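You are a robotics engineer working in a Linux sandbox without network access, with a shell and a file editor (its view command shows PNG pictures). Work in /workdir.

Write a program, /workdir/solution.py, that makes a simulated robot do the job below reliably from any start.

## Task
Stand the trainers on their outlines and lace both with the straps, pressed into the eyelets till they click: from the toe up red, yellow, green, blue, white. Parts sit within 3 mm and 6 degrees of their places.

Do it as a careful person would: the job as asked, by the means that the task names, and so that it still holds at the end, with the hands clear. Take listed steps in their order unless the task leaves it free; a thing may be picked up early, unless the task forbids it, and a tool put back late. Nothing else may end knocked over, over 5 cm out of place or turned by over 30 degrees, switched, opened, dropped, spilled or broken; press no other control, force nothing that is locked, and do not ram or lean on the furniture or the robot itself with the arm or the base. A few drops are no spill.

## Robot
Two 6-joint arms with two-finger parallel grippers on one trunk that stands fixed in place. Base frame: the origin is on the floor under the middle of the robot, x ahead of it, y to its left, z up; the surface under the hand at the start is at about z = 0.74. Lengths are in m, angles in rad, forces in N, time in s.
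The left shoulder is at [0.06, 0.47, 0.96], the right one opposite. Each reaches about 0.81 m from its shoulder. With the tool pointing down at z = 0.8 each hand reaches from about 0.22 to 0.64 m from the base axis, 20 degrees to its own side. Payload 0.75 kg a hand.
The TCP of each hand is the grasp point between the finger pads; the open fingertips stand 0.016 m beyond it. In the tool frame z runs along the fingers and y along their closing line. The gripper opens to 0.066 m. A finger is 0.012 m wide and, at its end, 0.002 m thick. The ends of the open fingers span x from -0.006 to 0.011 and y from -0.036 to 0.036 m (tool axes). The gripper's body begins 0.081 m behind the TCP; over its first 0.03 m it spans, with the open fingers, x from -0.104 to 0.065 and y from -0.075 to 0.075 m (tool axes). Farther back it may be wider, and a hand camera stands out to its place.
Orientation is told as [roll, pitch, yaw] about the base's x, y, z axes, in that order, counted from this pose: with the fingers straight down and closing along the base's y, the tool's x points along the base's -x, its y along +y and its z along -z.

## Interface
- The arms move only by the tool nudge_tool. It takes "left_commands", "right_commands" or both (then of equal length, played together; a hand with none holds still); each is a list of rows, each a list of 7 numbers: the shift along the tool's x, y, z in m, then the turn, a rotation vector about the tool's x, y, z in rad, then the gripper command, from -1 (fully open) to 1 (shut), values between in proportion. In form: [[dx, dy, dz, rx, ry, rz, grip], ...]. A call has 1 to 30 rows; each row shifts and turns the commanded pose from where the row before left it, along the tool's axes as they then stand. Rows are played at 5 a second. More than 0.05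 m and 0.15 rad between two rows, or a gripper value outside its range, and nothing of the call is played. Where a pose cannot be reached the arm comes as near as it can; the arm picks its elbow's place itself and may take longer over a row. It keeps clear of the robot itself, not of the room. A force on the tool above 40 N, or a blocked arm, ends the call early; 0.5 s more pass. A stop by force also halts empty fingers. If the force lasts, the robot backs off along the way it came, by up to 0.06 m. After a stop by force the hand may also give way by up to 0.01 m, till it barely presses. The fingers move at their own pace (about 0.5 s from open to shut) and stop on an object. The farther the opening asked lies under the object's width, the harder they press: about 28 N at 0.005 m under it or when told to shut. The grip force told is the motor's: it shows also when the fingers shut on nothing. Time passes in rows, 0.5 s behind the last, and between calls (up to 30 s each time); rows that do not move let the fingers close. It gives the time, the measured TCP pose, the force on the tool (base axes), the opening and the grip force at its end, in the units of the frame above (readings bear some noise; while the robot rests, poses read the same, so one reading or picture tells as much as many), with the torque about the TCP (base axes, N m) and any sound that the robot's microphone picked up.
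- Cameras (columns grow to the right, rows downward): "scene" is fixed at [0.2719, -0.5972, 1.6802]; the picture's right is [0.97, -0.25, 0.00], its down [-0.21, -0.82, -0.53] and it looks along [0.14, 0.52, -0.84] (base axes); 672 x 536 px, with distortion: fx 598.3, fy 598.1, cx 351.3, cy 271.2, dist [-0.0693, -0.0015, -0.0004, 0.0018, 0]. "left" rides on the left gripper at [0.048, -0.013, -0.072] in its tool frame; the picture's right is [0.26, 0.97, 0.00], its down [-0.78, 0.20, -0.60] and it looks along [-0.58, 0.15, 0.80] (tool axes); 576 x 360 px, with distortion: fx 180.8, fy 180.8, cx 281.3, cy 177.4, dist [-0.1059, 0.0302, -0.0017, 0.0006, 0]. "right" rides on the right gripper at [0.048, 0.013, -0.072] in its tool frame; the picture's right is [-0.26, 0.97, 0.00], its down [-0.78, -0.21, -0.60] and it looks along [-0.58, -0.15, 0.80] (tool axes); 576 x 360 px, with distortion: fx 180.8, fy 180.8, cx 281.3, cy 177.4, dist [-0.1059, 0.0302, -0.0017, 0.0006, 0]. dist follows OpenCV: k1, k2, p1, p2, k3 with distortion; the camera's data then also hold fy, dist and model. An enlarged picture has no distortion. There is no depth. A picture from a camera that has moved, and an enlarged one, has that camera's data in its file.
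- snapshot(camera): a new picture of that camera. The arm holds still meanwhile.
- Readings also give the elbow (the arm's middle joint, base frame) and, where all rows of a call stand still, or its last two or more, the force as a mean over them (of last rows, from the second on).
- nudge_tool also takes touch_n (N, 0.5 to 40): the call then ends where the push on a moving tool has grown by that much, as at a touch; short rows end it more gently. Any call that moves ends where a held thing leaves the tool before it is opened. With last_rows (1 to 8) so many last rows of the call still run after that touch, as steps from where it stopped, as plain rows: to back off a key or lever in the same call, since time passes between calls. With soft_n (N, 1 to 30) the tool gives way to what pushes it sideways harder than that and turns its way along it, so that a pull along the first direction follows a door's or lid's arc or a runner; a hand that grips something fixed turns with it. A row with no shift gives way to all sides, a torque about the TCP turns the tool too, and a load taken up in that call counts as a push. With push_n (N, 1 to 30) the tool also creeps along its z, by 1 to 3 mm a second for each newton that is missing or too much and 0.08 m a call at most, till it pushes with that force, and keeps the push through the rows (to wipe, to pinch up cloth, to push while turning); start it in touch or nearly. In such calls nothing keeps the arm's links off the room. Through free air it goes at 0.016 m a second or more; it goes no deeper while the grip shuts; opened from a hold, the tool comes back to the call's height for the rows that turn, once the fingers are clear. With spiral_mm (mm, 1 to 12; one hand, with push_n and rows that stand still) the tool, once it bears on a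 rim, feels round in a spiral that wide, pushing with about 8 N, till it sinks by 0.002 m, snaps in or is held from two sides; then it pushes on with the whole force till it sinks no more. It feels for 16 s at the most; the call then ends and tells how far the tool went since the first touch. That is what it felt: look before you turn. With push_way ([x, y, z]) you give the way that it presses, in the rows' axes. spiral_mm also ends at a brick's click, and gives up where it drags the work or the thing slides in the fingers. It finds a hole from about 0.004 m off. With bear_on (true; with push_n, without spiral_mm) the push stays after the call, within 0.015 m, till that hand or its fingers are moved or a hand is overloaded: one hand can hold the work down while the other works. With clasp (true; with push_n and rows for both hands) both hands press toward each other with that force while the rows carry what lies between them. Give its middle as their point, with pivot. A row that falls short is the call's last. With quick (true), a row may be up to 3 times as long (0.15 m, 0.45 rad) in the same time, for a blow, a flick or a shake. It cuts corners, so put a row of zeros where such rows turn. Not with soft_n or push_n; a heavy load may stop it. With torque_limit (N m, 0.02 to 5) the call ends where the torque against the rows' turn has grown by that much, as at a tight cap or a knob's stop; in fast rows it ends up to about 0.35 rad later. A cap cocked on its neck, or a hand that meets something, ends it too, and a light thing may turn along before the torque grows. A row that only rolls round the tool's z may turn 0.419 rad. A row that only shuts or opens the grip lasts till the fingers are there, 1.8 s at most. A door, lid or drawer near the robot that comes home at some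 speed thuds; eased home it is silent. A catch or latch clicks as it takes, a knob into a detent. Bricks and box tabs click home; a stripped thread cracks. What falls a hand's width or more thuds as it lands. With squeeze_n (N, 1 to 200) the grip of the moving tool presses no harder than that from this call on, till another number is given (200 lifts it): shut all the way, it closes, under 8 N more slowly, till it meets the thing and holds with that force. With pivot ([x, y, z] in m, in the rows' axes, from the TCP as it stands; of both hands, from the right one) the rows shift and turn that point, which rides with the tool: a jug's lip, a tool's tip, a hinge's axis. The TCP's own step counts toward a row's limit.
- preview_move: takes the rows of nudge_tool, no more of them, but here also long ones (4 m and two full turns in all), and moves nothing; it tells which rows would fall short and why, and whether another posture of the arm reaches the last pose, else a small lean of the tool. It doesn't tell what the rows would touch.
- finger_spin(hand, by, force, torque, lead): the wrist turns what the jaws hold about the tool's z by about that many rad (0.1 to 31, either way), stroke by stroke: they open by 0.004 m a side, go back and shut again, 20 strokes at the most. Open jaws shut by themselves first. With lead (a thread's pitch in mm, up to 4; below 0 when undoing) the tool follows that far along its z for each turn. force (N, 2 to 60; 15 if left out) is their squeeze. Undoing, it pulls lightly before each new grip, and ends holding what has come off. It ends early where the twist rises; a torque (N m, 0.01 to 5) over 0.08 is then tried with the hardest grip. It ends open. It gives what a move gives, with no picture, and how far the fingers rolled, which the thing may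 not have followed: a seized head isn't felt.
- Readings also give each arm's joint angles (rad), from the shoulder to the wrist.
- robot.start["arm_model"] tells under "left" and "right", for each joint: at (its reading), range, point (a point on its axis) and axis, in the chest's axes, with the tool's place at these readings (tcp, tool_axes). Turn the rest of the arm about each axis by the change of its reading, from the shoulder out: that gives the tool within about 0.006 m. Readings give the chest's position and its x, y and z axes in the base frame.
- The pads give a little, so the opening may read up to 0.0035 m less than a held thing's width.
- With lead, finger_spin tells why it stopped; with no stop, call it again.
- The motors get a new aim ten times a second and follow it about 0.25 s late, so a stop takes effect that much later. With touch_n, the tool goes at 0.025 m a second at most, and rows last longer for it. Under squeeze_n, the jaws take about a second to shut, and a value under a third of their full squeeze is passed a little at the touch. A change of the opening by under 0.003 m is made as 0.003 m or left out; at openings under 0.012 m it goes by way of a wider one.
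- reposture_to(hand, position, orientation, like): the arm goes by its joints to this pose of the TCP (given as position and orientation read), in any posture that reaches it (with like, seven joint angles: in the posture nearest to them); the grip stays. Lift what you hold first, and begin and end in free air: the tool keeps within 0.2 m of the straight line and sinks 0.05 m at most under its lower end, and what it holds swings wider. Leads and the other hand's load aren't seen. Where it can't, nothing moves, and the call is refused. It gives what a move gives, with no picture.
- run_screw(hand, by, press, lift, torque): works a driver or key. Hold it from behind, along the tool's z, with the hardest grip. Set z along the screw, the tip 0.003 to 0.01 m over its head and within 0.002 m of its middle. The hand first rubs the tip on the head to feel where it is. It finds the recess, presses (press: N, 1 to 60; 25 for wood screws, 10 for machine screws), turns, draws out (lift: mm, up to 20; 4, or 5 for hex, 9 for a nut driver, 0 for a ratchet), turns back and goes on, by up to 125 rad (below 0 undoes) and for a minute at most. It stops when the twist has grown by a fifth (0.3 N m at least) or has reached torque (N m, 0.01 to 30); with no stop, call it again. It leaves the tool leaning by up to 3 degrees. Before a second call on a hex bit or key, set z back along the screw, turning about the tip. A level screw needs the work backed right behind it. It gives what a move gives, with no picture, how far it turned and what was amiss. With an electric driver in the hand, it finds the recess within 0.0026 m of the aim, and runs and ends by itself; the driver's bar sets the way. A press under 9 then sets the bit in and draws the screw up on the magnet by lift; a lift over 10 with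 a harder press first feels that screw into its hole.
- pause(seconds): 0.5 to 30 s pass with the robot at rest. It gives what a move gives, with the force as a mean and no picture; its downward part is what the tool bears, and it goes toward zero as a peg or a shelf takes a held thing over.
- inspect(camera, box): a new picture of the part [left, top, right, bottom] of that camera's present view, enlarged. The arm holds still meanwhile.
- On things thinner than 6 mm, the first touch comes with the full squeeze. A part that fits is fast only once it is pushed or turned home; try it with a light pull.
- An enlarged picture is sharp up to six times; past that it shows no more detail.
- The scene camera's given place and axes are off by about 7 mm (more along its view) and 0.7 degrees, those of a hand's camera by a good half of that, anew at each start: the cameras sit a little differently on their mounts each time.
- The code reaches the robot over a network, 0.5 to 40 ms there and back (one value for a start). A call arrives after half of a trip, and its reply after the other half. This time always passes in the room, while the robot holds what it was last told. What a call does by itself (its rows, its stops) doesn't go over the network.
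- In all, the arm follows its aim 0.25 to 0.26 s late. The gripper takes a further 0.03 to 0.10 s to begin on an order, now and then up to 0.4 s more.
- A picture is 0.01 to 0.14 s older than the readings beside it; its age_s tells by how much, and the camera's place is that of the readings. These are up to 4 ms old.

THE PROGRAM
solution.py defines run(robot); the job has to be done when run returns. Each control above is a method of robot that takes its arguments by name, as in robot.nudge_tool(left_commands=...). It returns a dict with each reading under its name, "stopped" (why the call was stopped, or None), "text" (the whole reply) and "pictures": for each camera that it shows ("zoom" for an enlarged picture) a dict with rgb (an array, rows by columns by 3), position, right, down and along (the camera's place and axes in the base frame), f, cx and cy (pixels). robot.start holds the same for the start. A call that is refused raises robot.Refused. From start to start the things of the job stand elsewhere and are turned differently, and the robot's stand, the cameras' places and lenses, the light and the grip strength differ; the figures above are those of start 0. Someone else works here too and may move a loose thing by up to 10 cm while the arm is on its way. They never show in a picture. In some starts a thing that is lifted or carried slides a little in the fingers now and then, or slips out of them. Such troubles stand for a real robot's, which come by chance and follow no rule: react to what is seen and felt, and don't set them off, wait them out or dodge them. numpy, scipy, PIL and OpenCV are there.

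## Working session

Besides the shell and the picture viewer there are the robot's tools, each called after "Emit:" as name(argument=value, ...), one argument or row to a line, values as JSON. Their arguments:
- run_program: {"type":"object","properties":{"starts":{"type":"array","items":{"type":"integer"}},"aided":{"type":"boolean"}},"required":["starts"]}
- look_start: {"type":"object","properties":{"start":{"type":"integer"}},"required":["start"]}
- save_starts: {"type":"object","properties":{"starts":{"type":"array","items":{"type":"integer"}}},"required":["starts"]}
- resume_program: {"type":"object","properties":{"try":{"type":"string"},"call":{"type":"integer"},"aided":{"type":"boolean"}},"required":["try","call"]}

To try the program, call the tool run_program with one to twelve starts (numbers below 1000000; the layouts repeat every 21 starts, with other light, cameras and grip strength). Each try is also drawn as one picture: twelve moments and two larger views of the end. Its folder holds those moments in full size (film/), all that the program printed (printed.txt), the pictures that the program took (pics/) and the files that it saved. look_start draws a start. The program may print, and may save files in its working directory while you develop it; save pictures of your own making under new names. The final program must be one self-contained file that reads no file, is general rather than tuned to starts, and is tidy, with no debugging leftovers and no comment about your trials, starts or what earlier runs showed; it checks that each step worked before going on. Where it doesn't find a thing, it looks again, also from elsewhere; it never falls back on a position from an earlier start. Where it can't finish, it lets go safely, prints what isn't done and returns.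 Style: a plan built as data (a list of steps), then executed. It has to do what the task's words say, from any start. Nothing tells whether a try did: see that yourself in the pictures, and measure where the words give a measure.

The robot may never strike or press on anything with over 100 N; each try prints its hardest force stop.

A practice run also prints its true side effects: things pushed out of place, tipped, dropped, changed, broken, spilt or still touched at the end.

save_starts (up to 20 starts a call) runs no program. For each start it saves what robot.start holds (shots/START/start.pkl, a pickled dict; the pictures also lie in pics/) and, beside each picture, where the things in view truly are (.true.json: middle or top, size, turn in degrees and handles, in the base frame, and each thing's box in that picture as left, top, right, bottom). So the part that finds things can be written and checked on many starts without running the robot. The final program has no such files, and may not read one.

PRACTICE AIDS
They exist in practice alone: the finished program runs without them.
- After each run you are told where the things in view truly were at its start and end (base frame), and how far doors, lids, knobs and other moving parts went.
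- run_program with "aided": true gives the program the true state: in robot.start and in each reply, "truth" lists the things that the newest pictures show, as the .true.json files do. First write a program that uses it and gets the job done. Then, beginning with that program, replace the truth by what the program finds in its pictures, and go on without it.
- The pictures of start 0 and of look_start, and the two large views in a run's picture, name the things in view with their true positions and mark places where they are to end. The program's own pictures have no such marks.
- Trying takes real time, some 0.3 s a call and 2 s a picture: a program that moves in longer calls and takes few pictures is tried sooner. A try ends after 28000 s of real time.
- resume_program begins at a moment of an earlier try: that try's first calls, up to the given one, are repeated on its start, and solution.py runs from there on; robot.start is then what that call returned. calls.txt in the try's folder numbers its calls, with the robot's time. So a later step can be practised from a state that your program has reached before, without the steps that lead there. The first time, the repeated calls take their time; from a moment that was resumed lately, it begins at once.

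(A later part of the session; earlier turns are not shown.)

```bash
cd /workdir && cat src/40_arm.py src/50_calibration.py src/60_spotting.py
```

```text
# -------------------------------------------------------------------- arms

MOVING_JOINTS = [0, 1, 3, 4, 5, 6]
AT_REST = np.diag([-1.0, 1, -1])
SCATTER = np.array([1.0, 1.8, 3.0, 3.5, 3.0, 3.5]) * 1e-3
STIFFNESS = np.array([150.0, 205, 205, 45, 50, 10])
ROOM = np.array([0.2, 0.1, 0.55, 0.3, 0.25, 0.25])
ROW_SHIFT, ROW_TURN, MOST_ROWS = 0.048, 0.145, 30


class Arm:
    """One arm: its kinematics, its calibration and what it was last told.

    Poses are true poses of the tip.  The joints' readings are off by constant
    angles, which are learned from pictures; they also trail their aim by a
    sag plus friction, which is learned from every free move.
    """

    def __init__(self, robot, name):
        self.robot, self.name = robot, name
        self.side = 1 if name == "left" else -1
        start = robot.start
        model = start["arm_model"][name]
        points = np.array(model["point"]) + start["chest position"]
        self.shoulder = points[1]
        ends = [points[1], points[3], points[5], np.add(model["tcp"], start["chest position"])]
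        self.links = np.linalg.norm(np.diff(ends, axis=0), axis=1)
        upper = points[3] - points[1]
        self.crank = np.arctan2(np.hypot(*upper[:2]), upper[2]) - model["at"][1]
        self.limits = np.array(model["range"])[MOVING_JOINTS].T + [[0.004], [-0.004]]
        self.limits[0, 2] = self.crank + 0.1
        self.limits[0, 4] = 0.1
        self.offsets, self.calibrated, self.sounds = np.zeros(6), False, []
        self.parked = self.tip_at(np.array([-1.85 * self.side, -0.6, 2.35, 0, 0.95, 0]))
        self.note(start)
        self.aim = self.joints.copy()
        self.grip = -1.0
        self.lens = start["pictures"][name]
        self.mount = inverse(self.tip) @ camera_pose(self.lens)
        self.lag = np.array([[0, -8, 0, 0, 0, 0], [3, 17, 9, 6, 5, 5]]).T * 1e-3
        self.lag_doubt = np.array([np.diag([s, s / 2]) ** 2 for s in self.lag[:, 1]])

    def tool(self, q):
        turn = rot(Z * q[0])
        forearm = turn @ rot(Y * (q[1] + q[2]))
        hand = forearm @ rot(Z * q[3]) @ rot(Y * q[4]) @ rot(Z * q[5])
        ways = np.c_[turn @ rot(Y * (q[1] + self.crank))[:, 2], forearm[:, 2], hand[:, 2]]
        return pose(hand, self.shoulder + ways @ self.links)

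    def solve(self, tool):
        """Joint angles for a pose of the tool; the arm stretches toward what is too far."""
        upper, fore, hand = self.links
        wrist = tool[:3, 3] - hand * tool[:3, 2] - self.shoulder
        bend = np.arccos(np.clip((wrist @ wrist - upper ** 2 - fore ** 2) / (2 * upper * fore), -1, 1))
        lean = (np.arctan2(np.hypot(*wrist[:2]), wrist[2])
                - np.arctan2(fore * np.sin(bend), upper + fore * np.cos(bend)))
        waist = np.arctan2(wrist[1], wrist[0])
        r = (rot(Z * waist) @ rot(Y * (lean + bend))).T @ tool[:3, :3]
        return np.array([waist, lean - self.crank, bend + self.crank, np.arctan2(r[1, 2], r[0, 2]),
                         np.arccos(np.clip(r[2, 2], -1, 1)), np.arctan2(r[2, 1], -r[2, 0])])

    def tip_at(self, joints):
        return self.tool(joints + self.offsets) @ TIP

    @property
    def tip(self):
        return self.tip_at(self.joints)

    def joints_for(self, tip):
        return self.solve(tip @ inverse(TIP)) - self.offsets

    def strain(self, tip):
        """How near a pose brings the joints to the ends of their ranges; infinite if beyond."""
        q = self.joints_for(tip)
        room = np.minimum(q - self.limits[0], self.limits[1] - q) / ROOM
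        return (np.maximum(1 - room, 0) ** 2).sum() if room.min() > 0 else np.inf

    def reaches(self, tip):
        return self.strain(tip) < np.inf

    def note(self, reply):
        turn = Rotation.from_euler("xyz", reply[self.name + "_orientation"]).as_matrix()
        self.joints = self.solve(pose(turn @ AT_REST, reply[self.name + "_position"]))
        self.opening = reply[self.name + "_gripper_width"]
        self.force = np.array(reply[self.name + "_contact_force"])
        self.sounds += re.findall("snap|pop", str(reply.get("heard")))
        self.reply = reply

    def set_opening(self, opening):
        """Choose the opening that the next rows ask for."""
        self.grip = float(np.clip(1 - 2 * opening / FULL_OPENING, -1, 1))

    def rows_to(self, aims):
        """Rows that lead the commanded pose through these joint angles."""
        rows, last = [], self.aim
        for aim in aims:
            six = between(self.tool(last), self.tool(aim))
            parts = max(np.linalg.norm(six[:3]) / ROW_SHIFT, np.linalg.norm(six[3:]) / ROW_TURN)
            if parts > 1:
                self.aim, before = last, self.aim
                rows += self.rows_to(np.linspace(last, aim, int(parts) + 2)[1:])
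                self.aim = before
            else:
                rows.append([*map(float, six), self.grip])
            last = aim
        return rows

    def play(self, aims, **options):
        """Send the arm through these aims and return the last reply."""
        rows = self.rows_to(aims)
        for first in range(0, len(rows), MOST_ROWS):
            reply = self.robot.nudge_tool(
                **{self.name + "_commands": rows[first:first + MOST_ROWS]}, **options)
            self.note(reply)
            if "out of reach" in reply["text"]:
                self.regain_aim()
                return dict(reply, stopped="a pose was out of reach")
            if reply["stopped"]:
                self.aim = self.joints
                return reply
        self.aim = np.array(aims[-1])
        return reply

    def regain_aim(self):
        """After a row has fallen short the commanded pose is unknown; name one just above the hand."""
        self.aim = self.joints
        above = shift(Z * 0.02) @ self.tool(self.joints)
        try:
            self.note(self.robot.reposture_to(
                hand=self.name, position=above[:3, 3].tolist(), like=self.reply[self.name + "_joint angles"],
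                orientation=Rotation.from_matrix(above[:3, :3] @ AT_REST).as_euler("xyz").tolist()))
        except self.robot.Refused:
            return
        self.aim = self.solve(above)

    def follow(self, path, rest=0, learn=True, **options):
        """Move the joints along a path, leading each by as much as it trails."""
        start, last, aims = self.joints, self.joints, []
        for q in path:
            way = np.where(abs(q - last) * len(path) > [4e-4, 4e-4, 6e-4, 3e-3, 1e-3, 3e-3],
                           np.sign(q - last), 0)
            aims.append(np.clip(q + self.lag[:, 0] + way * self.lag[:, 1], *self.limits))
            pace, last = abs(q - last), q
        reply = self.play(aims + aims[-1:] * rest, **options)
        if learn and not reply["stopped"]:
            self.learn_lag(way, pace * 0.5 ** rest, self.joints - start, path[-1] - start)
        return reply

    def learn_lag(self, way, pace, moved, wanted):
        travel = np.linalg.norm(moved)
        for j in range(6):
            size = self.lag[j, 1]
            self.lag_doubt[j] += np.diag([0.12 + min(travel, 1) * 0.6, 0.06 + min(travel, 1) * 0.2]) ** 2 * size ** 2
            if way[j]:
                trail = self.aim[j] - self.joints[j]
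                if abs(wanted[j]) > 1e-3 and moved[j] / wanted[j] < 0.25:
                    trail += way[j] * 0.12 * size
                h = np.array([1, way[j]])
                gain = self.lag_doubt[j] @ h / (h @ self.lag_doubt[j] @ h + (SCATTER[j] + 0.1 * pace[j]) ** 2)
                self.lag[j] += gain * (trail - h @ self.lag[j])
                self.lag_doubt[j] -= np.outer(gain, h @ self.lag_doubt[j])
                self.lag[j, 1] = np.clip(self.lag[j, 1], 1.5e-3, 0.03)

    def line(self, target, stride=0.03, start=None):
        """Joint angles along the straight way to a pose."""
        start = self.tip if start is None else start
        six = between(start, target)
        count = int(max(np.linalg.norm(six[:3]) / stride, np.linalg.norm(six[3:]) / 0.13)) + 1
        return [self.joints_for(start @ step(six * k / count)) for k in range(1, count + 1)]

    def swing(self, target, start=None):
        """Joint angles along the way to a pose on which all joints turn evenly."""
        first = self.joints if start is None else self.joints_for(start)
        last = self.joints_for(target)
        marks = [self.tool(q) for q in np.linspace(first, last, 9)]
        count = max(max(gap(a, b) / 0.042, angle(a, b) / 0.135) for a, b in zip(marks, marks[1:]))
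        return list(np.linspace(first, last, int(8 * count) + 2)[1:])

    def move(self, *targets, stride=0.03, rest=1, **options):
        """Go straight through these poses."""
        path, start = [], self.tip
        for target in targets:
            if not self.reaches(target):
                raise Failed(f"the {self.name} arm cannot reach there")
            path += self.line(target, stride, start)
            start = target
        return self.follow(path, rest, **options)

    def raised(self, tip):
        """The pose straight above this one at which the hand clears all that stands."""
        lowest = min(carry(tip, HAND)[:, 2].min(), tip[2, 3])
        return shift(Z * max(CLEAR - lowest, 0)) @ tip

    def way_to(self, target):
        """Joint angles along the way up, across and down to a pose."""
        up, over = self.raised(self.tip), self.raised(target)
        path = self.line(up, 0.04) if gap(up, self.tip) > 0.005 else []
        path += path[-1:] + [self.joints_for(self.raised(self.tip_at(q))) for q in self.swing(over, up)]
        if gap(over, target) > 0.005:
            path += path[-1:] + self.line(target, 0.035, over)
        return path

    def is_free(self, target, *further):
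        """Whether the way to a pose, and on through further ones, keeps clear of the robot itself."""
        way = self.way_to(target)
        tools = [self.tool(q) for q in (self.aim, *way[::-max(len(way) // 8, 1)][::-1],
                                        *map(self.joints_for, further))]
        rows = [[*map(float, between(a, b)), self.grip] for a, b in zip(tools, tools[1:])]
        return "fall short" not in self.robot.preview_move(**{self.name + "_commands": rows})["text"]

    def travel(self, target):
        """Go up, across and down to a pose; near full stretch, friction alone may stop a move."""
        if not self.reaches(target):
            raise Failed(f"the {self.name} arm cannot reach there")
        for _ in range(3):
            near = gap(self.tip, target) < 0.06 and angle(self.tip, target) < 0.3
            stopped = self.follow(self.line(target) if near else self.way_to(target), rest=1)["stopped"]
            if not stopped or "force" not in stopped:
                return
        raise Failed("a move was stopped: " + stopped)

    def rest(self, pushing=0.0):
        """Stay where the hand is, pressing down with no more than this force."""
        self.play([self.joints + self.lag[:, 0] + self.leads_for(-Z * pushing, self.joints)])

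    def leads_for(self, force, joints):
        """By how much the aims must lead the joints for the tip to push with a force."""
        here = self.tip_at(joints)[:3, 3]
        levers = np.array([self.tip_at(joints + d)[:3, 3] - here for d in np.eye(6) * 1e-4]) / 1e-4
        return levers @ force / STIFFNESS

    def work_fingers(self, opening, **options):
        """Open or shut without moving."""
        self.set_opening(opening)
        return self.play([self.aim], **options)

    def view(self, point, tilt, azimuth, distance, roll=0.0, lead=17 * DEG):
        """Bring the camera to see a point along a slanted way, by lead clear of the tool's axis."""
        for more in np.arange(0, 50, 5) * DEG:
            way = downward(tilt + more, azimuth)
            turn = frame(way, heading(azimuth + 90 * DEG + roll), point)[:3, :3] @ rot(Y * lead)
            view = pose(turn, point - way * distance - turn @ self.mount[:3, 3])
            view = shift(way * gap(view, self.raised(view)) / way[2]) @ view
            if self.strain(view) < 0.3 and self.is_free(view):
                self.travel(view)
                return True
        return False

    def look(self, points, margin=0.01):
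        """An enlarged picture of these points from the hand's camera."""
        data = enlarge(self.robot, self.name, self.lens, self.tip @ self.mount, points, margin)
        picture = Picture(data, self.tip @ self.mount, self.joints)
        picture.hide(finger_solid(self.opening, 0.045), self.tip)
        return picture


def enlarge(robot, camera, lens, where, points, margin):
    """The camera's data and enlarged picture for a box round these points."""
    local = carry(inverse(where), np.reshape(points, (-1, 3)))
    local = np.vstack([local + margin * d for d in (X, -X, Y, -Y)])
    local[:, 2] = np.maximum(local[:, 2], np.linalg.norm(local[:, :2], axis=1) / 2)
    matrix = np.array([[lens["f"], 0, lens["cx"]], [0, lens.get("fy", lens["f"]), lens["cy"]], [0, 0, 1]])
    uv = cv2.projectPoints(local, np.zeros(3), np.zeros(3), matrix,
                           np.asarray(lens.get("dist", np.zeros(5)), float))[0].reshape(-1, 2)
    size = np.array(lens["rgb"].shape[1::-1])
    low, high = np.clip(uv.min(0), 0, size), np.clip(uv.max(0), 0, size)
    half = size / 2 * np.clip(((high - low) / size).max(), 1 / 6, 1)
    middle = np.clip((low + high) / 2, half, size - half)
    box = [int(round(v)) for v in (*(middle - half), *(middle + half))]
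    return robot.inspect(camera=camera, box=box)["pictures"]["zoom"]


def survey(robot):
    """The workspace as the scene camera shows it, pieced together from enlarged pictures."""
    lens = robot.start["pictures"]["scene"]
    where, tile = camera_pose(lens), np.array(lens["rgb"].shape[1::-1])
    f = np.linalg.norm(where[:3, 3] - WORKSPACE.mean(0)) / (0.7 * MM)
    local = carry(inverse(where), lattice(*WORKSPACE, 0.02))
    uv = local[:, :2] / local[:, 2:] * f
    low, size = uv.min(0), np.ptp(uv, axis=0).astype(int)
    rgb, hidden = np.zeros((*size[::-1], 3), np.uint8), np.ones(size[::-1], np.uint8)
    part = size / np.ceil(size / (0.97 * tile))
    for corner in np.unique(np.minimum((uv - low) // part, np.round(size / part) - 1), axis=0):
        edges = (low + part * (corner + lattice([-0.05] * 2, [1.05] * 2, 2))) / f
        data = enlarge(robot, "scene", lens, where, carry(where, np.c_[edges, np.ones(4)]), 0)
        zoom = f / data["f"]
        warp = np.c_[np.eye(2) * zoom, -low - zoom * np.array([data["cx"], data["cy"]])]
        covered = cv2.warpAffine(np.full(tile[::-1], 255, np.uint8), warp, size) == 255
        rgb[covered], hidden[covered] = cv2.warpAffine(data["rgb"], warp, size)[covered], 0
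    picture = Picture(dict(rgb=rgb, f=f, cx=-low[0], cy=-low[1]), where)
    picture.hidden = hidden
    return picture


def together(*moves):
    """Lead both arms through their paths at once; each move is (arm, path)."""
    plans = {arm: [q + arm.lag[:, 0] for q in path] for arm, path in moves}
    rows = {arm: arm.rows_to(aims) for arm, aims in plans.items()}
    count = max(map(len, rows.values())) + 2
    for arm in rows:
        rows[arm] += [[0.0] * 6 + [arm.grip]] * (count - len(rows[arm]))
    for first in range(0, count, MOST_ROWS):
        reply = arm.robot.nudge_tool(**{arm.name + "_commands": rows[arm][first:first + MOST_ROWS]
                                        for arm in rows})
        for arm in rows:
            arm.note(reply)
            arm.aim = arm.joints if reply["stopped"] else plans[arm][-1]
        if reply["stopped"]:
            raise Failed("a move was stopped: " + str(reply["stopped"]))


# ------------------------------------------------------------- calibration

def find_fingers(arm):
    """Learn where the camera sits by the fingertips in its picture; False if unclear."""
    fingers = finger_solid(arm.opening)
    ends = np.array([lump[:4].mean(0) for lump in fingers.lumps])
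    picture = arm.look(carry(arm.tip, ends), 0.016)
    picture.hidden[:] = 0
    rows, columns = np.mgrid[:picture.size[1], :picture.size[0]]
    seen = []
    for lump, uv in zip(fingers.lumps, picture.project(carry(arm.tip, ends))):
        near = np.hypot(columns - uv[0], rows - uv[1]) < 0.1 * picture.f
        seen.append(uv + slide(picture, Solid([lump]), "finger", arm.tip, 0.012, near)[0])
    off = least_squares(lambda d: (picture.project(carry(arm.tip, ends + d)) - seen).ravel(),
                        np.zeros(3), x_scale=MM).x
    fit = Fit(picture, fingers, "finger", arm.tip @ shift(off), spread(10, 0.4), 2 * MM)
    if fit.support < 0.6 or gap(fit.pose, arm.tip) > 0.015:
        return False
    arm.mount = inverse(fit.pose) @ picture.pose
    return True


def learn_offsets(arm, outlines, trainers):
    """Learn the joints' offsets from views of an outline and of a standing trainer.

    Returns the pose of the outline.
    """
    def seen(fit, x):
        camera = arm.tool(fit.picture.joints + x[:6]) @ TIP @ arm.mount @ step(x[10:])
        return camera @ inverse(fit.picture.pose) @ fit.pose

    def residuals(x):
        misses = [between(flat(*x[6:10]), seen(fit, x)) / spread(0.6, 0.3) for fit in outlines]
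        for fit in trainers:
            stands = seen(fit, x)
            misses.append([(stands[2, 3] - TABLE) / MM, *stands[:2, 2] / (0.4 * DEG)])
        return np.concatenate([*misses, x[:6] / (1.7 * DEG), [(x[8] - BOARD) / MM],
                               x[10:] / spread(0.5, 0.25)])

    first = outlines[0].pose
    x = np.r_[arm.offsets, first[:2, 3], BOARD, yaw_of(first), np.zeros(6)]
    x = least_squares(residuals, x, x_scale=0.01, loss="soft_l1").x
    arm.offsets = x[:6]
    return flat(*x[6:10])


# --------------------------------------------------------- the table's top

RESTS = np.array([flat(0, 0, TABLE + BLOCK_HALF[1], yaw) @ pose(rot(X * 90 * DEG))
                  for yaw in np.arange(0, 360, 8) * DEG]
                 + [flat(0, 0, RACK, yaw) for yaw in np.arange(0, 180, 7.5) * DEG])


def square(size):
    return np.ones((int(size) | 1,) * 2, np.uint8)


def is_lying(strap):
    return abs(strap[..., 2, 1]) > 0.7


def colour_at(picture, uv):
    levels = {colour: sample(picture.layer(colour), uv[None])[0, 0] for colour in COLOURS}
    levels["white"] = 0.2
    return max(levels, key=levels.get)


def spot_straps(picture, colour, near, radius):
    """For each thin thing of this colour near a point: a score and the likeliest poses at rest."""
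    scale = picture.f / max(picture.local(near)[2], 0.05)
    ridges = cv2.morphologyEx(picture.layer(colour), cv2.MORPH_TOPHAT, square(0.022 * scale))
    ridges *= picture.hidden == 0
    faint = 0.07 if colour == "white" else 0.2
    heat = blur(cv2.morphologyEx(np.minimum(ridges / faint, 2), cv2.MORPH_OPEN, square(3.5 * MM * scale)),
                3 * MM * scale)
    peaks = np.argwhere((heat == cv2.dilate(heat, square(0.014 * scale))) & (heat > 0.5))[:, ::-1]
    peaks = peaks[np.linalg.norm((picture.on_level(peaks, TABLE) - near)[:, :2], axis=1) < radius]
    ridges = blur(ridges, 0.4 * MM * scale)
    middles = np.array([lump.mean(0) for lump in STRAPS[colour].lumps])
    middles = np.array([carry(rest, middles) for rest in RESTS]) + Z * (colour == "white") * 2 * MM
    blocks = middles[:, 0]
    nudges = lattice([-4 * MM] * 2, [4 * MM] * 2, 1.2 * MM) * scale
    weights = np.ones(middles.shape[:2])
    weights[np.ix_(~is_lying(RESTS), [2, 7])] = 0
    found = []
    for peak in peaks:
        if colour_at(picture, peak) != colour:
            continue
        places = picture.on_level(np.tile(peak, (len(RESTS), 1)), blocks[:, 2])
        inside = picture.project(middles + (places - blocks)[:, None])
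        along = unit(inside[:, [1]] - inside[:, [6]]) * 8 * MM * scale
        across = along[..., ::-1] * [1, -1]
        band = inside[:, [4, 9]]
        beside = np.hstack([band + across, band - across, inside[:, [1]] + along, inside[:, [6]] - along])
        on, off = (sample(ridges, uv.reshape(1, -1, 2) + nudges[:, None]).reshape(len(nudges), *uv.shape[:2])
                   for uv in (inside, beside))
        full = 0.55 * ridges[peak[1], peak[0]] + 0.1 * faint
        on, off = np.minimum(on / full, 1), np.minimum(off / full, 1)
        scores = (on * weights).sum(2) / weights.sum(1) - 0.7 * off.mean(2) - 0.3 * off.max(2)
        best = np.argsort(-scores.max(0))[:4]
        places = picture.on_level(peak + nudges[scores.argmax(0)[best]], blocks[best, 2])
        found.append((scores.max(), [shift(p - blocks[k]) @ RESTS[k] for p, k in zip(places, best)]))
    found.sort(key=lambda entry: -entry[0])
    return [(score, poses) for k, (score, poses) in enumerate(found)
            if score > 0.3 and all(gap(poses[0], other[0]) > 0.03 for _, other in found[:k])]


def fit_resting(picture, colour, guess, reach=2.5 * MM):
    doubt = spread([5, 6, 5], [1.5, 8, 1.5]) if is_lying(guess) else spread([5, 5, 6], [2, 4, 8])
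    return Fit(picture, STRAPS[colour], colour, guess, doubt, reach)


class Ground:
    """How high things may stand, judged by where the scene camera sees bare table or wood."""

    LOW, HIGH, SPACING = np.array([0.0, -0.7]), np.array([1.0, 0.8]), 5 * MM

    def __init__(self, picture, board):
        self.picture = picture
        r, g, b = cv2.split(np.log(blur(picture.rgb.astype(np.float32), 2) + 10))
        tones = np.dstack([g, r - b, g - (r + b) / 2])
        smooth = picture.hidden == 0
        for layer in (r, g, b):
            smooth &= np.hypot(*np.gradient(layer)) < 0.009
        count, patch = cv2.connectedComponents(
            cv2.morphologyEx(smooth.astype(np.uint8), cv2.MORPH_OPEN, square(5)), connectivity=4)
        area = np.bincount(patch.ravel())
        tone = np.array([np.bincount(patch.ravel(), layer.ravel()) / area for layer in cv2.split(tones)]).T
        uv = picture.project(carry(board, lattice([-0.3, -0.2, -0.012], [-0.2, 0.2, -0.012], 0.01)))
        column, row = uv[picture.shows(uv)].astype(int).T
        table = tone[1 + np.bincount(patch[row, column], minlength=count)[1:].argmax()]
        alike = (area > 1500) & (abs(tone - table - [-0.3, 0, 0]) < [0.42, 0.04, 0.02]).all(1)
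        alike[0] = False
        wood = cv2.inRange(tones, table + [-0.7, 0.22, 0.005], table + [0.5, 0.82, 0.115]) // 255
        wood = cv2.morphologyEx(wood, cv2.MORPH_OPEN, square(9))
        self.table = cv2.dilate(alike[patch].astype(np.uint8), square(7))
        self.bare = cv2.morphologyEx(self.table | wood, cv2.MORPH_CLOSE, square(31))
        x, y = np.meshgrid(*(np.arange(a, b, self.SPACING) for a, b in zip(self.LOW, self.HIGH)))
        cells = np.dstack([x, y, np.full_like(x, TABLE)])
        heights = np.full(x.shape, 0.15, np.float32)
        for height in np.arange(0.142, 0.01, -0.01):
            heights[self.sees(self.bare, cells + Z * height)] = height
        heights = cv2.morphologyEx(heights, cv2.MORPH_OPEN, square(3))
        heights[self.sees(wood, cells + Z * (RACK - TABLE))] = RACK - TABLE + 0.016
        heights[self.sees(self.table, cells)] = 0
        self.heights = blur(cv2.dilate(heights, square(3)), 0.8)

    def height(self, points):
        return sample(self.heights, ((points[:, :2] - self.LOW) / self.SPACING)[None])[0]

    def sees(self, mask, points):
        uv = self.picture.project(points).astype(np.float32)
        return cv2.remap(mask, uv[..., 0], uv[..., 1], cv2.INTER_NEAREST) > 0

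    def surrounds(self, point):
        """The share of bare ground in a ring round a point."""
        return self.sees(self.bare, (point + np.vstack([circle(24) * 0.025, circle(24) * 0.045]))[None]).mean()
```

```bash
cd /workdir && cat src/70_trainer.py src/75_grasps.py
```

```text
# ---------------------------------------------------------------- trainers

class Trainer:
    """One trainer, its outline, and the arm on its side, in whose eyes both are known."""

    def __init__(self, cell, arm):
        self.cell, self.arm = cell, arm
        self.name = "right trainer" if arm.side > 0 else "left trainer"
        self.eyelets, self.outline = Eyelets(arm.side > 0), Outline(arm.side > 0)
        self.middle = self.eyelets.points.mean(0)
        self.pose = self.place = self.place_in_scene = self.outline_fits = self.grasp = None
        self.seats = {colour: flat(*pair.mean(0) + Z * SEAT_HEIGHT, 90 * DEG)
                      for colour, pair in zip(COLOURS, self.eyelets.pairs)}
        self.laced = []

    def find_outline(self):
        """Measure the outline from several sides, which also calibrates the arm."""
        guess, fits = self.cell.board @ shift(Y * self.arm.side * OUTLINES_APART / 2), []
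        in_scene, inward = guess, -self.arm.side * DEG
        for reach in (0.012, 0.004):
            in_scene = Fit(self.cell.scene, self.outline, "paint", in_scene,
                           spread([8, 8, 0.1], [0.1, 0.1, 3]), reach, 0.05).pose
        for tilt, azimuth, distance, roll in ((25, 40, 0.25, 70), (35, 35, 0.27, 0), (30, 10, 0.33, -40),
                                              (45, 0, 0.3, 0), (40, 20, 0.33, 30), (50, 10, 0.27, -20)):
            if not self.arm.view(guess[:3, 3], tilt * DEG, azimuth * inward, distance, roll * inward, 24 * DEG):
                continue
            picture = self.arm.look(carry(guess, self.outline.points), 0.025)
            fit = Fit(picture, self.outline, "paint", guess, spread(20, 4), 0.03, 0.05)
            fit = Fit(picture, self.outline, "paint", fit.pose, spread(20, 4), 0.008, 0.05)
            if fit.support > 0.75 and fit.count > 80:
                fits.append(fit)
                guess = learn_offsets(self.arm, fits, [])
            if len(fits) == 4:
                break
        if len(fits) < 2:
            raise Failed(f"the outline of the {self.name} was not seen")
        self.place, self.place_in_scene, self.outline_fits = guess, in_scene, fits

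    def fit(self, picture, guess, doubt):
        """Fit the eyelets that the straps laced so far leave in view."""
        for colour in self.laced:
            picture.hide(STRAPS[colour], guess @ self.seats[colour])
        return fit_eyelets(picture, self.eyelets, guess, doubt)

    def track(self, guess, doubt=spread(5, 3)):
        """The trainer's pose by its eyelets, if it is still about where it was."""
        fit = self.fit(self.arm.look(carry(guess, self.eyelets.points), 0.016), guess, doubt)
        return fit if fit.support > 0.7 - 0.03 * len(self.laced) and fit.count > 100 - 16 * len(self.laced) else None

    def find(self):
        """Find the trainer afresh: where it last was, else by the scene camera, else by looking round."""
        def beside(x, y):
            return shift(Z * (TABLE - BOARD)) @ self.place @ shift([x, self.arm.side * y, 0])

        def hints():
            yield self.pose
            for afresh in (False, True):
                yield spot_eyelets(self.cell.survey(afresh), self.eyelets,
                                   carry(beside(0, 0.14), self.middle), 0.19)
            for x, y in ((0, 0.14), (-0.12, 0.14), (0, 0), (0, 0.26), (-0.12, 0.26)):
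                yield beside(x, y)

        for hint in hints():
            if hint is None:
                continue
            near = carry(hint, self.middle)
            if not self.arm.view(near, 35 * DEG, np.clip(yaw_of(hint), -40 * DEG, 40 * DEG), 0.19):
                continue
            for radius in (0.075, 0.15):
                guess = find_eyelets(self.arm.look(near, radius), self.eyelets, near, radius + 0.04)
                if guess is None or self.arm.side * between(self.place, guess)[1] < -0.06:
                    continue
                fit = self.track(guess, spread(10, 8))
                if fit:
                    self.pose = fit.pose
                    return fit
        raise Failed(f"the {self.name} was not found")

    @property
    def to_scene(self):
        """What turns a pose as this arm knows it into one as the scene camera sees it."""
        return self.place_in_scene @ inverse(self.place)

    def is_home(self):
        """Whether it stands flat between its pegs, which leave it under 2 mm of play."""
        off = between(self.place, self.pose)
        return (np.hypot(*off[:2]) < 8 * MM and abs(off[2]) < 4 * MM
                and np.hypot(*off[3:5]) < 1.7 * DEG and abs(off[5]) < 3 * DEG)

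    def take(self):
        """Pinch the nearer eyelet flap over the trainer's middle; False if it had moved."""
        arm = self.arm
        grasps = [frame(downward(tilt * DEG, 0), Y, [0.014, arm.side * 0.0297, 0.096]) for tilt in (30, 20, 10, 40)]
        self.grasp = min(grasps, key=lambda grasp: sum(
            arm.strain(shift(Z * height) @ where @ grasp) for where in (self.pose, self.place) for height in (0, 0.06)))
        arm.set_opening(0.027)
        for back, go in ((0.04, arm.travel), (0.026, arm.move), (0.016, arm.move)):
            go(self.pose @ self.grasp @ shift(-Z * back))
            fit = self.track(self.pose)
            if not fit:
                return False
            self.pose = fit.pose
            if back < 0.03 and np.hypot(*between(self.pose @ self.grasp, arm.tip)[:2]) < 2 * MM:
                break
        arm.move(self.pose @ self.grasp @ shift(Z * MM), stride=0.004, learn=False)
        arm.work_fingers(0)
        fit = self.track(self.pose)
        if not fit or not 0.0145 < arm.opening < 0.024:
            return False
        self.pose = fit.pose
        off = between(self.pose @ self.grasp, arm.tip)
        return abs(off[0]) < 6 * MM and off[2] > -4 * MM

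    def carry_to(self, where, stride=0.012, **options):
        """Move the held trainer to a pose and see how it sits then; False if it has slipped."""
        arm = self.arm
        held = inverse(arm.tip) @ self.pose
        arm.move(where @ inverse(held), stride=stride, **options)
        fit = self.track(arm.tip @ held, spread(5, 5)) if arm.opening > 0.012 else None
        if fit:
            self.pose = fit.pose
        return fit is not None

    def set_down(self):
        """Lift the held trainer over the pegs and lower it between them; False if it slipped."""
        over = 0.052
        level = flat(*self.pose[:2, 3], BOARD + over, yaw_of(self.pose))
        if not (self.carry_to(shift(Z * 0.02) @ self.pose, 0.006) and self.carry_to(level)
                and self.carry_to(shift(Z * over) @ self.place, 0.02)):
            return False
        for x, y in ((-0.5, 0), (-0.5, 3), (-0.5, -3), (-3.5, 0), (2.5, 0)):
            aim = self.place @ shift([x * MM, y * MM, 0])
            for height in (0.044, 0.038, 0.033, 0.028):
                if not self.carry_to(shift(Z * height) @ aim, 0.004):
                    return False
                off = between(aim, self.pose)
                if np.hypot(*off[:2]) < 1.3 * MM and abs(off[5]) < 0.4 * DEG:
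                    break
            if not self.carry_to(shift(-Z * 0.006) @ aim, 0.005, learn=False):
                return False
            if between(self.place, self.pose)[2] < 6 * MM:
                return True
            if not self.carry_to(shift(Z * over) @ self.place, 0.008):
                return False
        return False

    def let_go(self):
        arm = self.arm
        arm.rest()
        arm.work_fingers(0.027)
        arm.move(arm.tip @ shift(-Z * 0.035), stride=0.012, learn=False)

    def stand(self):
        """Stand the trainer on its outline."""
        self.find_outline()
        fit = self.find()
        self.place = learn_offsets(self.arm, self.outline_fits, [fit])
        self.pose = self.arm.tip @ self.arm.mount @ inverse(fit.picture.pose) @ fit.pose
        for _ in range(6):
            if self.is_home():
                return
            lag = self.arm.lag.copy()
            if self.take():
                self.set_down()
            self.arm.lag = lag
            self.let_go()
            self.arm.set_opening(FULL_OPENING)
            self.find()
        raise Failed(f"the {self.name} is not on its outline")


# ------------------------------------------------------------------ grasps

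class Grasp:
    """Where the tip goes in a strap's axes, and where it sits once the fingers have shut.

    A grasp that laces can carry the strap straight into the eyelets; with any
    other the strap is first laid where such a grasp is possible.
    """

    def __init__(self, held, width, laces=False, cost=0.0, askew=(0, 0)):
        self.held, self.width, self.laces, self.cost = held, width, laces, cost
        yaw, roll = askew
        self.tip = shift(BLOCK) @ pose(rot(Y * yaw)) @ shift(-BLOCK) @ held @ pose(rot(X * roll))


def by_the_ends(slant, flip):
    """Pinch the block's ends just above the band, slanted from over the strap toward its side."""
    low = 4.95 * abs(np.cos(slant)) - 4.07
    tip = frame([0, -np.sin(slant), -np.cos(slant)], flip * X, [0, low * MM, 0])
    back, across = np.mgrid[0:12:25j, 0:1:41j].reshape(2, -1)
    pad = np.c_[(9.9 + 0.538 * back) * across - 4.95 - 0.339 * back, 0 * back, -back]
    _, y, z = carry(tip, pad * MM).T / MM
    band = 6.6 + 1.7 * np.sqrt(np.maximum(1 - (y / 3.23) ** 2, 0))
    return shift(Z * MM * ((band - z)[abs(y) < 3.23].max() + 0.2)) @ tip


def across_the_block(down, closing, lean):
    """Pinch two long faces of the block, leaning along the strap."""
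    depth = 4.07 - 4.95 * abs(np.sin(lean)) if down[1] else 1.5
    return frame(down * np.cos(lean) + X * np.sin(lean), closing,
                 BLOCK + MM * (down * depth + X * 2.5 * np.sin(lean)))


def all_grasps():
    length, width, height = 2 * BLOCK_HALF
    grasps = [Grasp(by_the_ends(slant * DEG, flip), length, True, cost) for slant, flip, cost in (
        (54, 1, 0), (50, 1, 0.01), (60, 1, 0.02), (46, 1, 0.03), (66, 1, 0.1), (54, -1, 0.15), (46, -1, 0.2))]
    for flip in (1, -1):
        plain = [(by_the_ends(slant * DEG, flip), length, 0.0008 * abs(slant - 75))
                 for slant in (0, 25, 44, 54, 66, 78, 90, 102, 114, 124, 134)]
        for lean in (0, -15, 15, -28, 28, -38, 38, -46, 46):
            plain += [(across_the_block(-Y, flip * Z, lean * DEG), height, 0.0008 * abs(lean)),
                      (across_the_block(-Z, flip * Y, lean * DEG), width, 0.0008 * abs(lean))]
        grasps += [Grasp(held, size, False, 0.3 + cost + (abs(yaw) + 1.5 * abs(roll)) / 100,
                         (yaw * DEG, roll * DEG))
                   for held, size, cost in plain for yaw in (0, -15, 15) for roll in (0, -10, 10)]
    return grasps


GRASPS = all_grasps()
HALF_TURN = pose(rot(Z * np.pi))
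REACHING = np.vstack([HAND] + [finger_solid(0.026, back).points[[4, 5, 6, 7, 12, 13, 14, 15]]
                               for back in (0.035, 0.05, 0.065, 0.08)])
```

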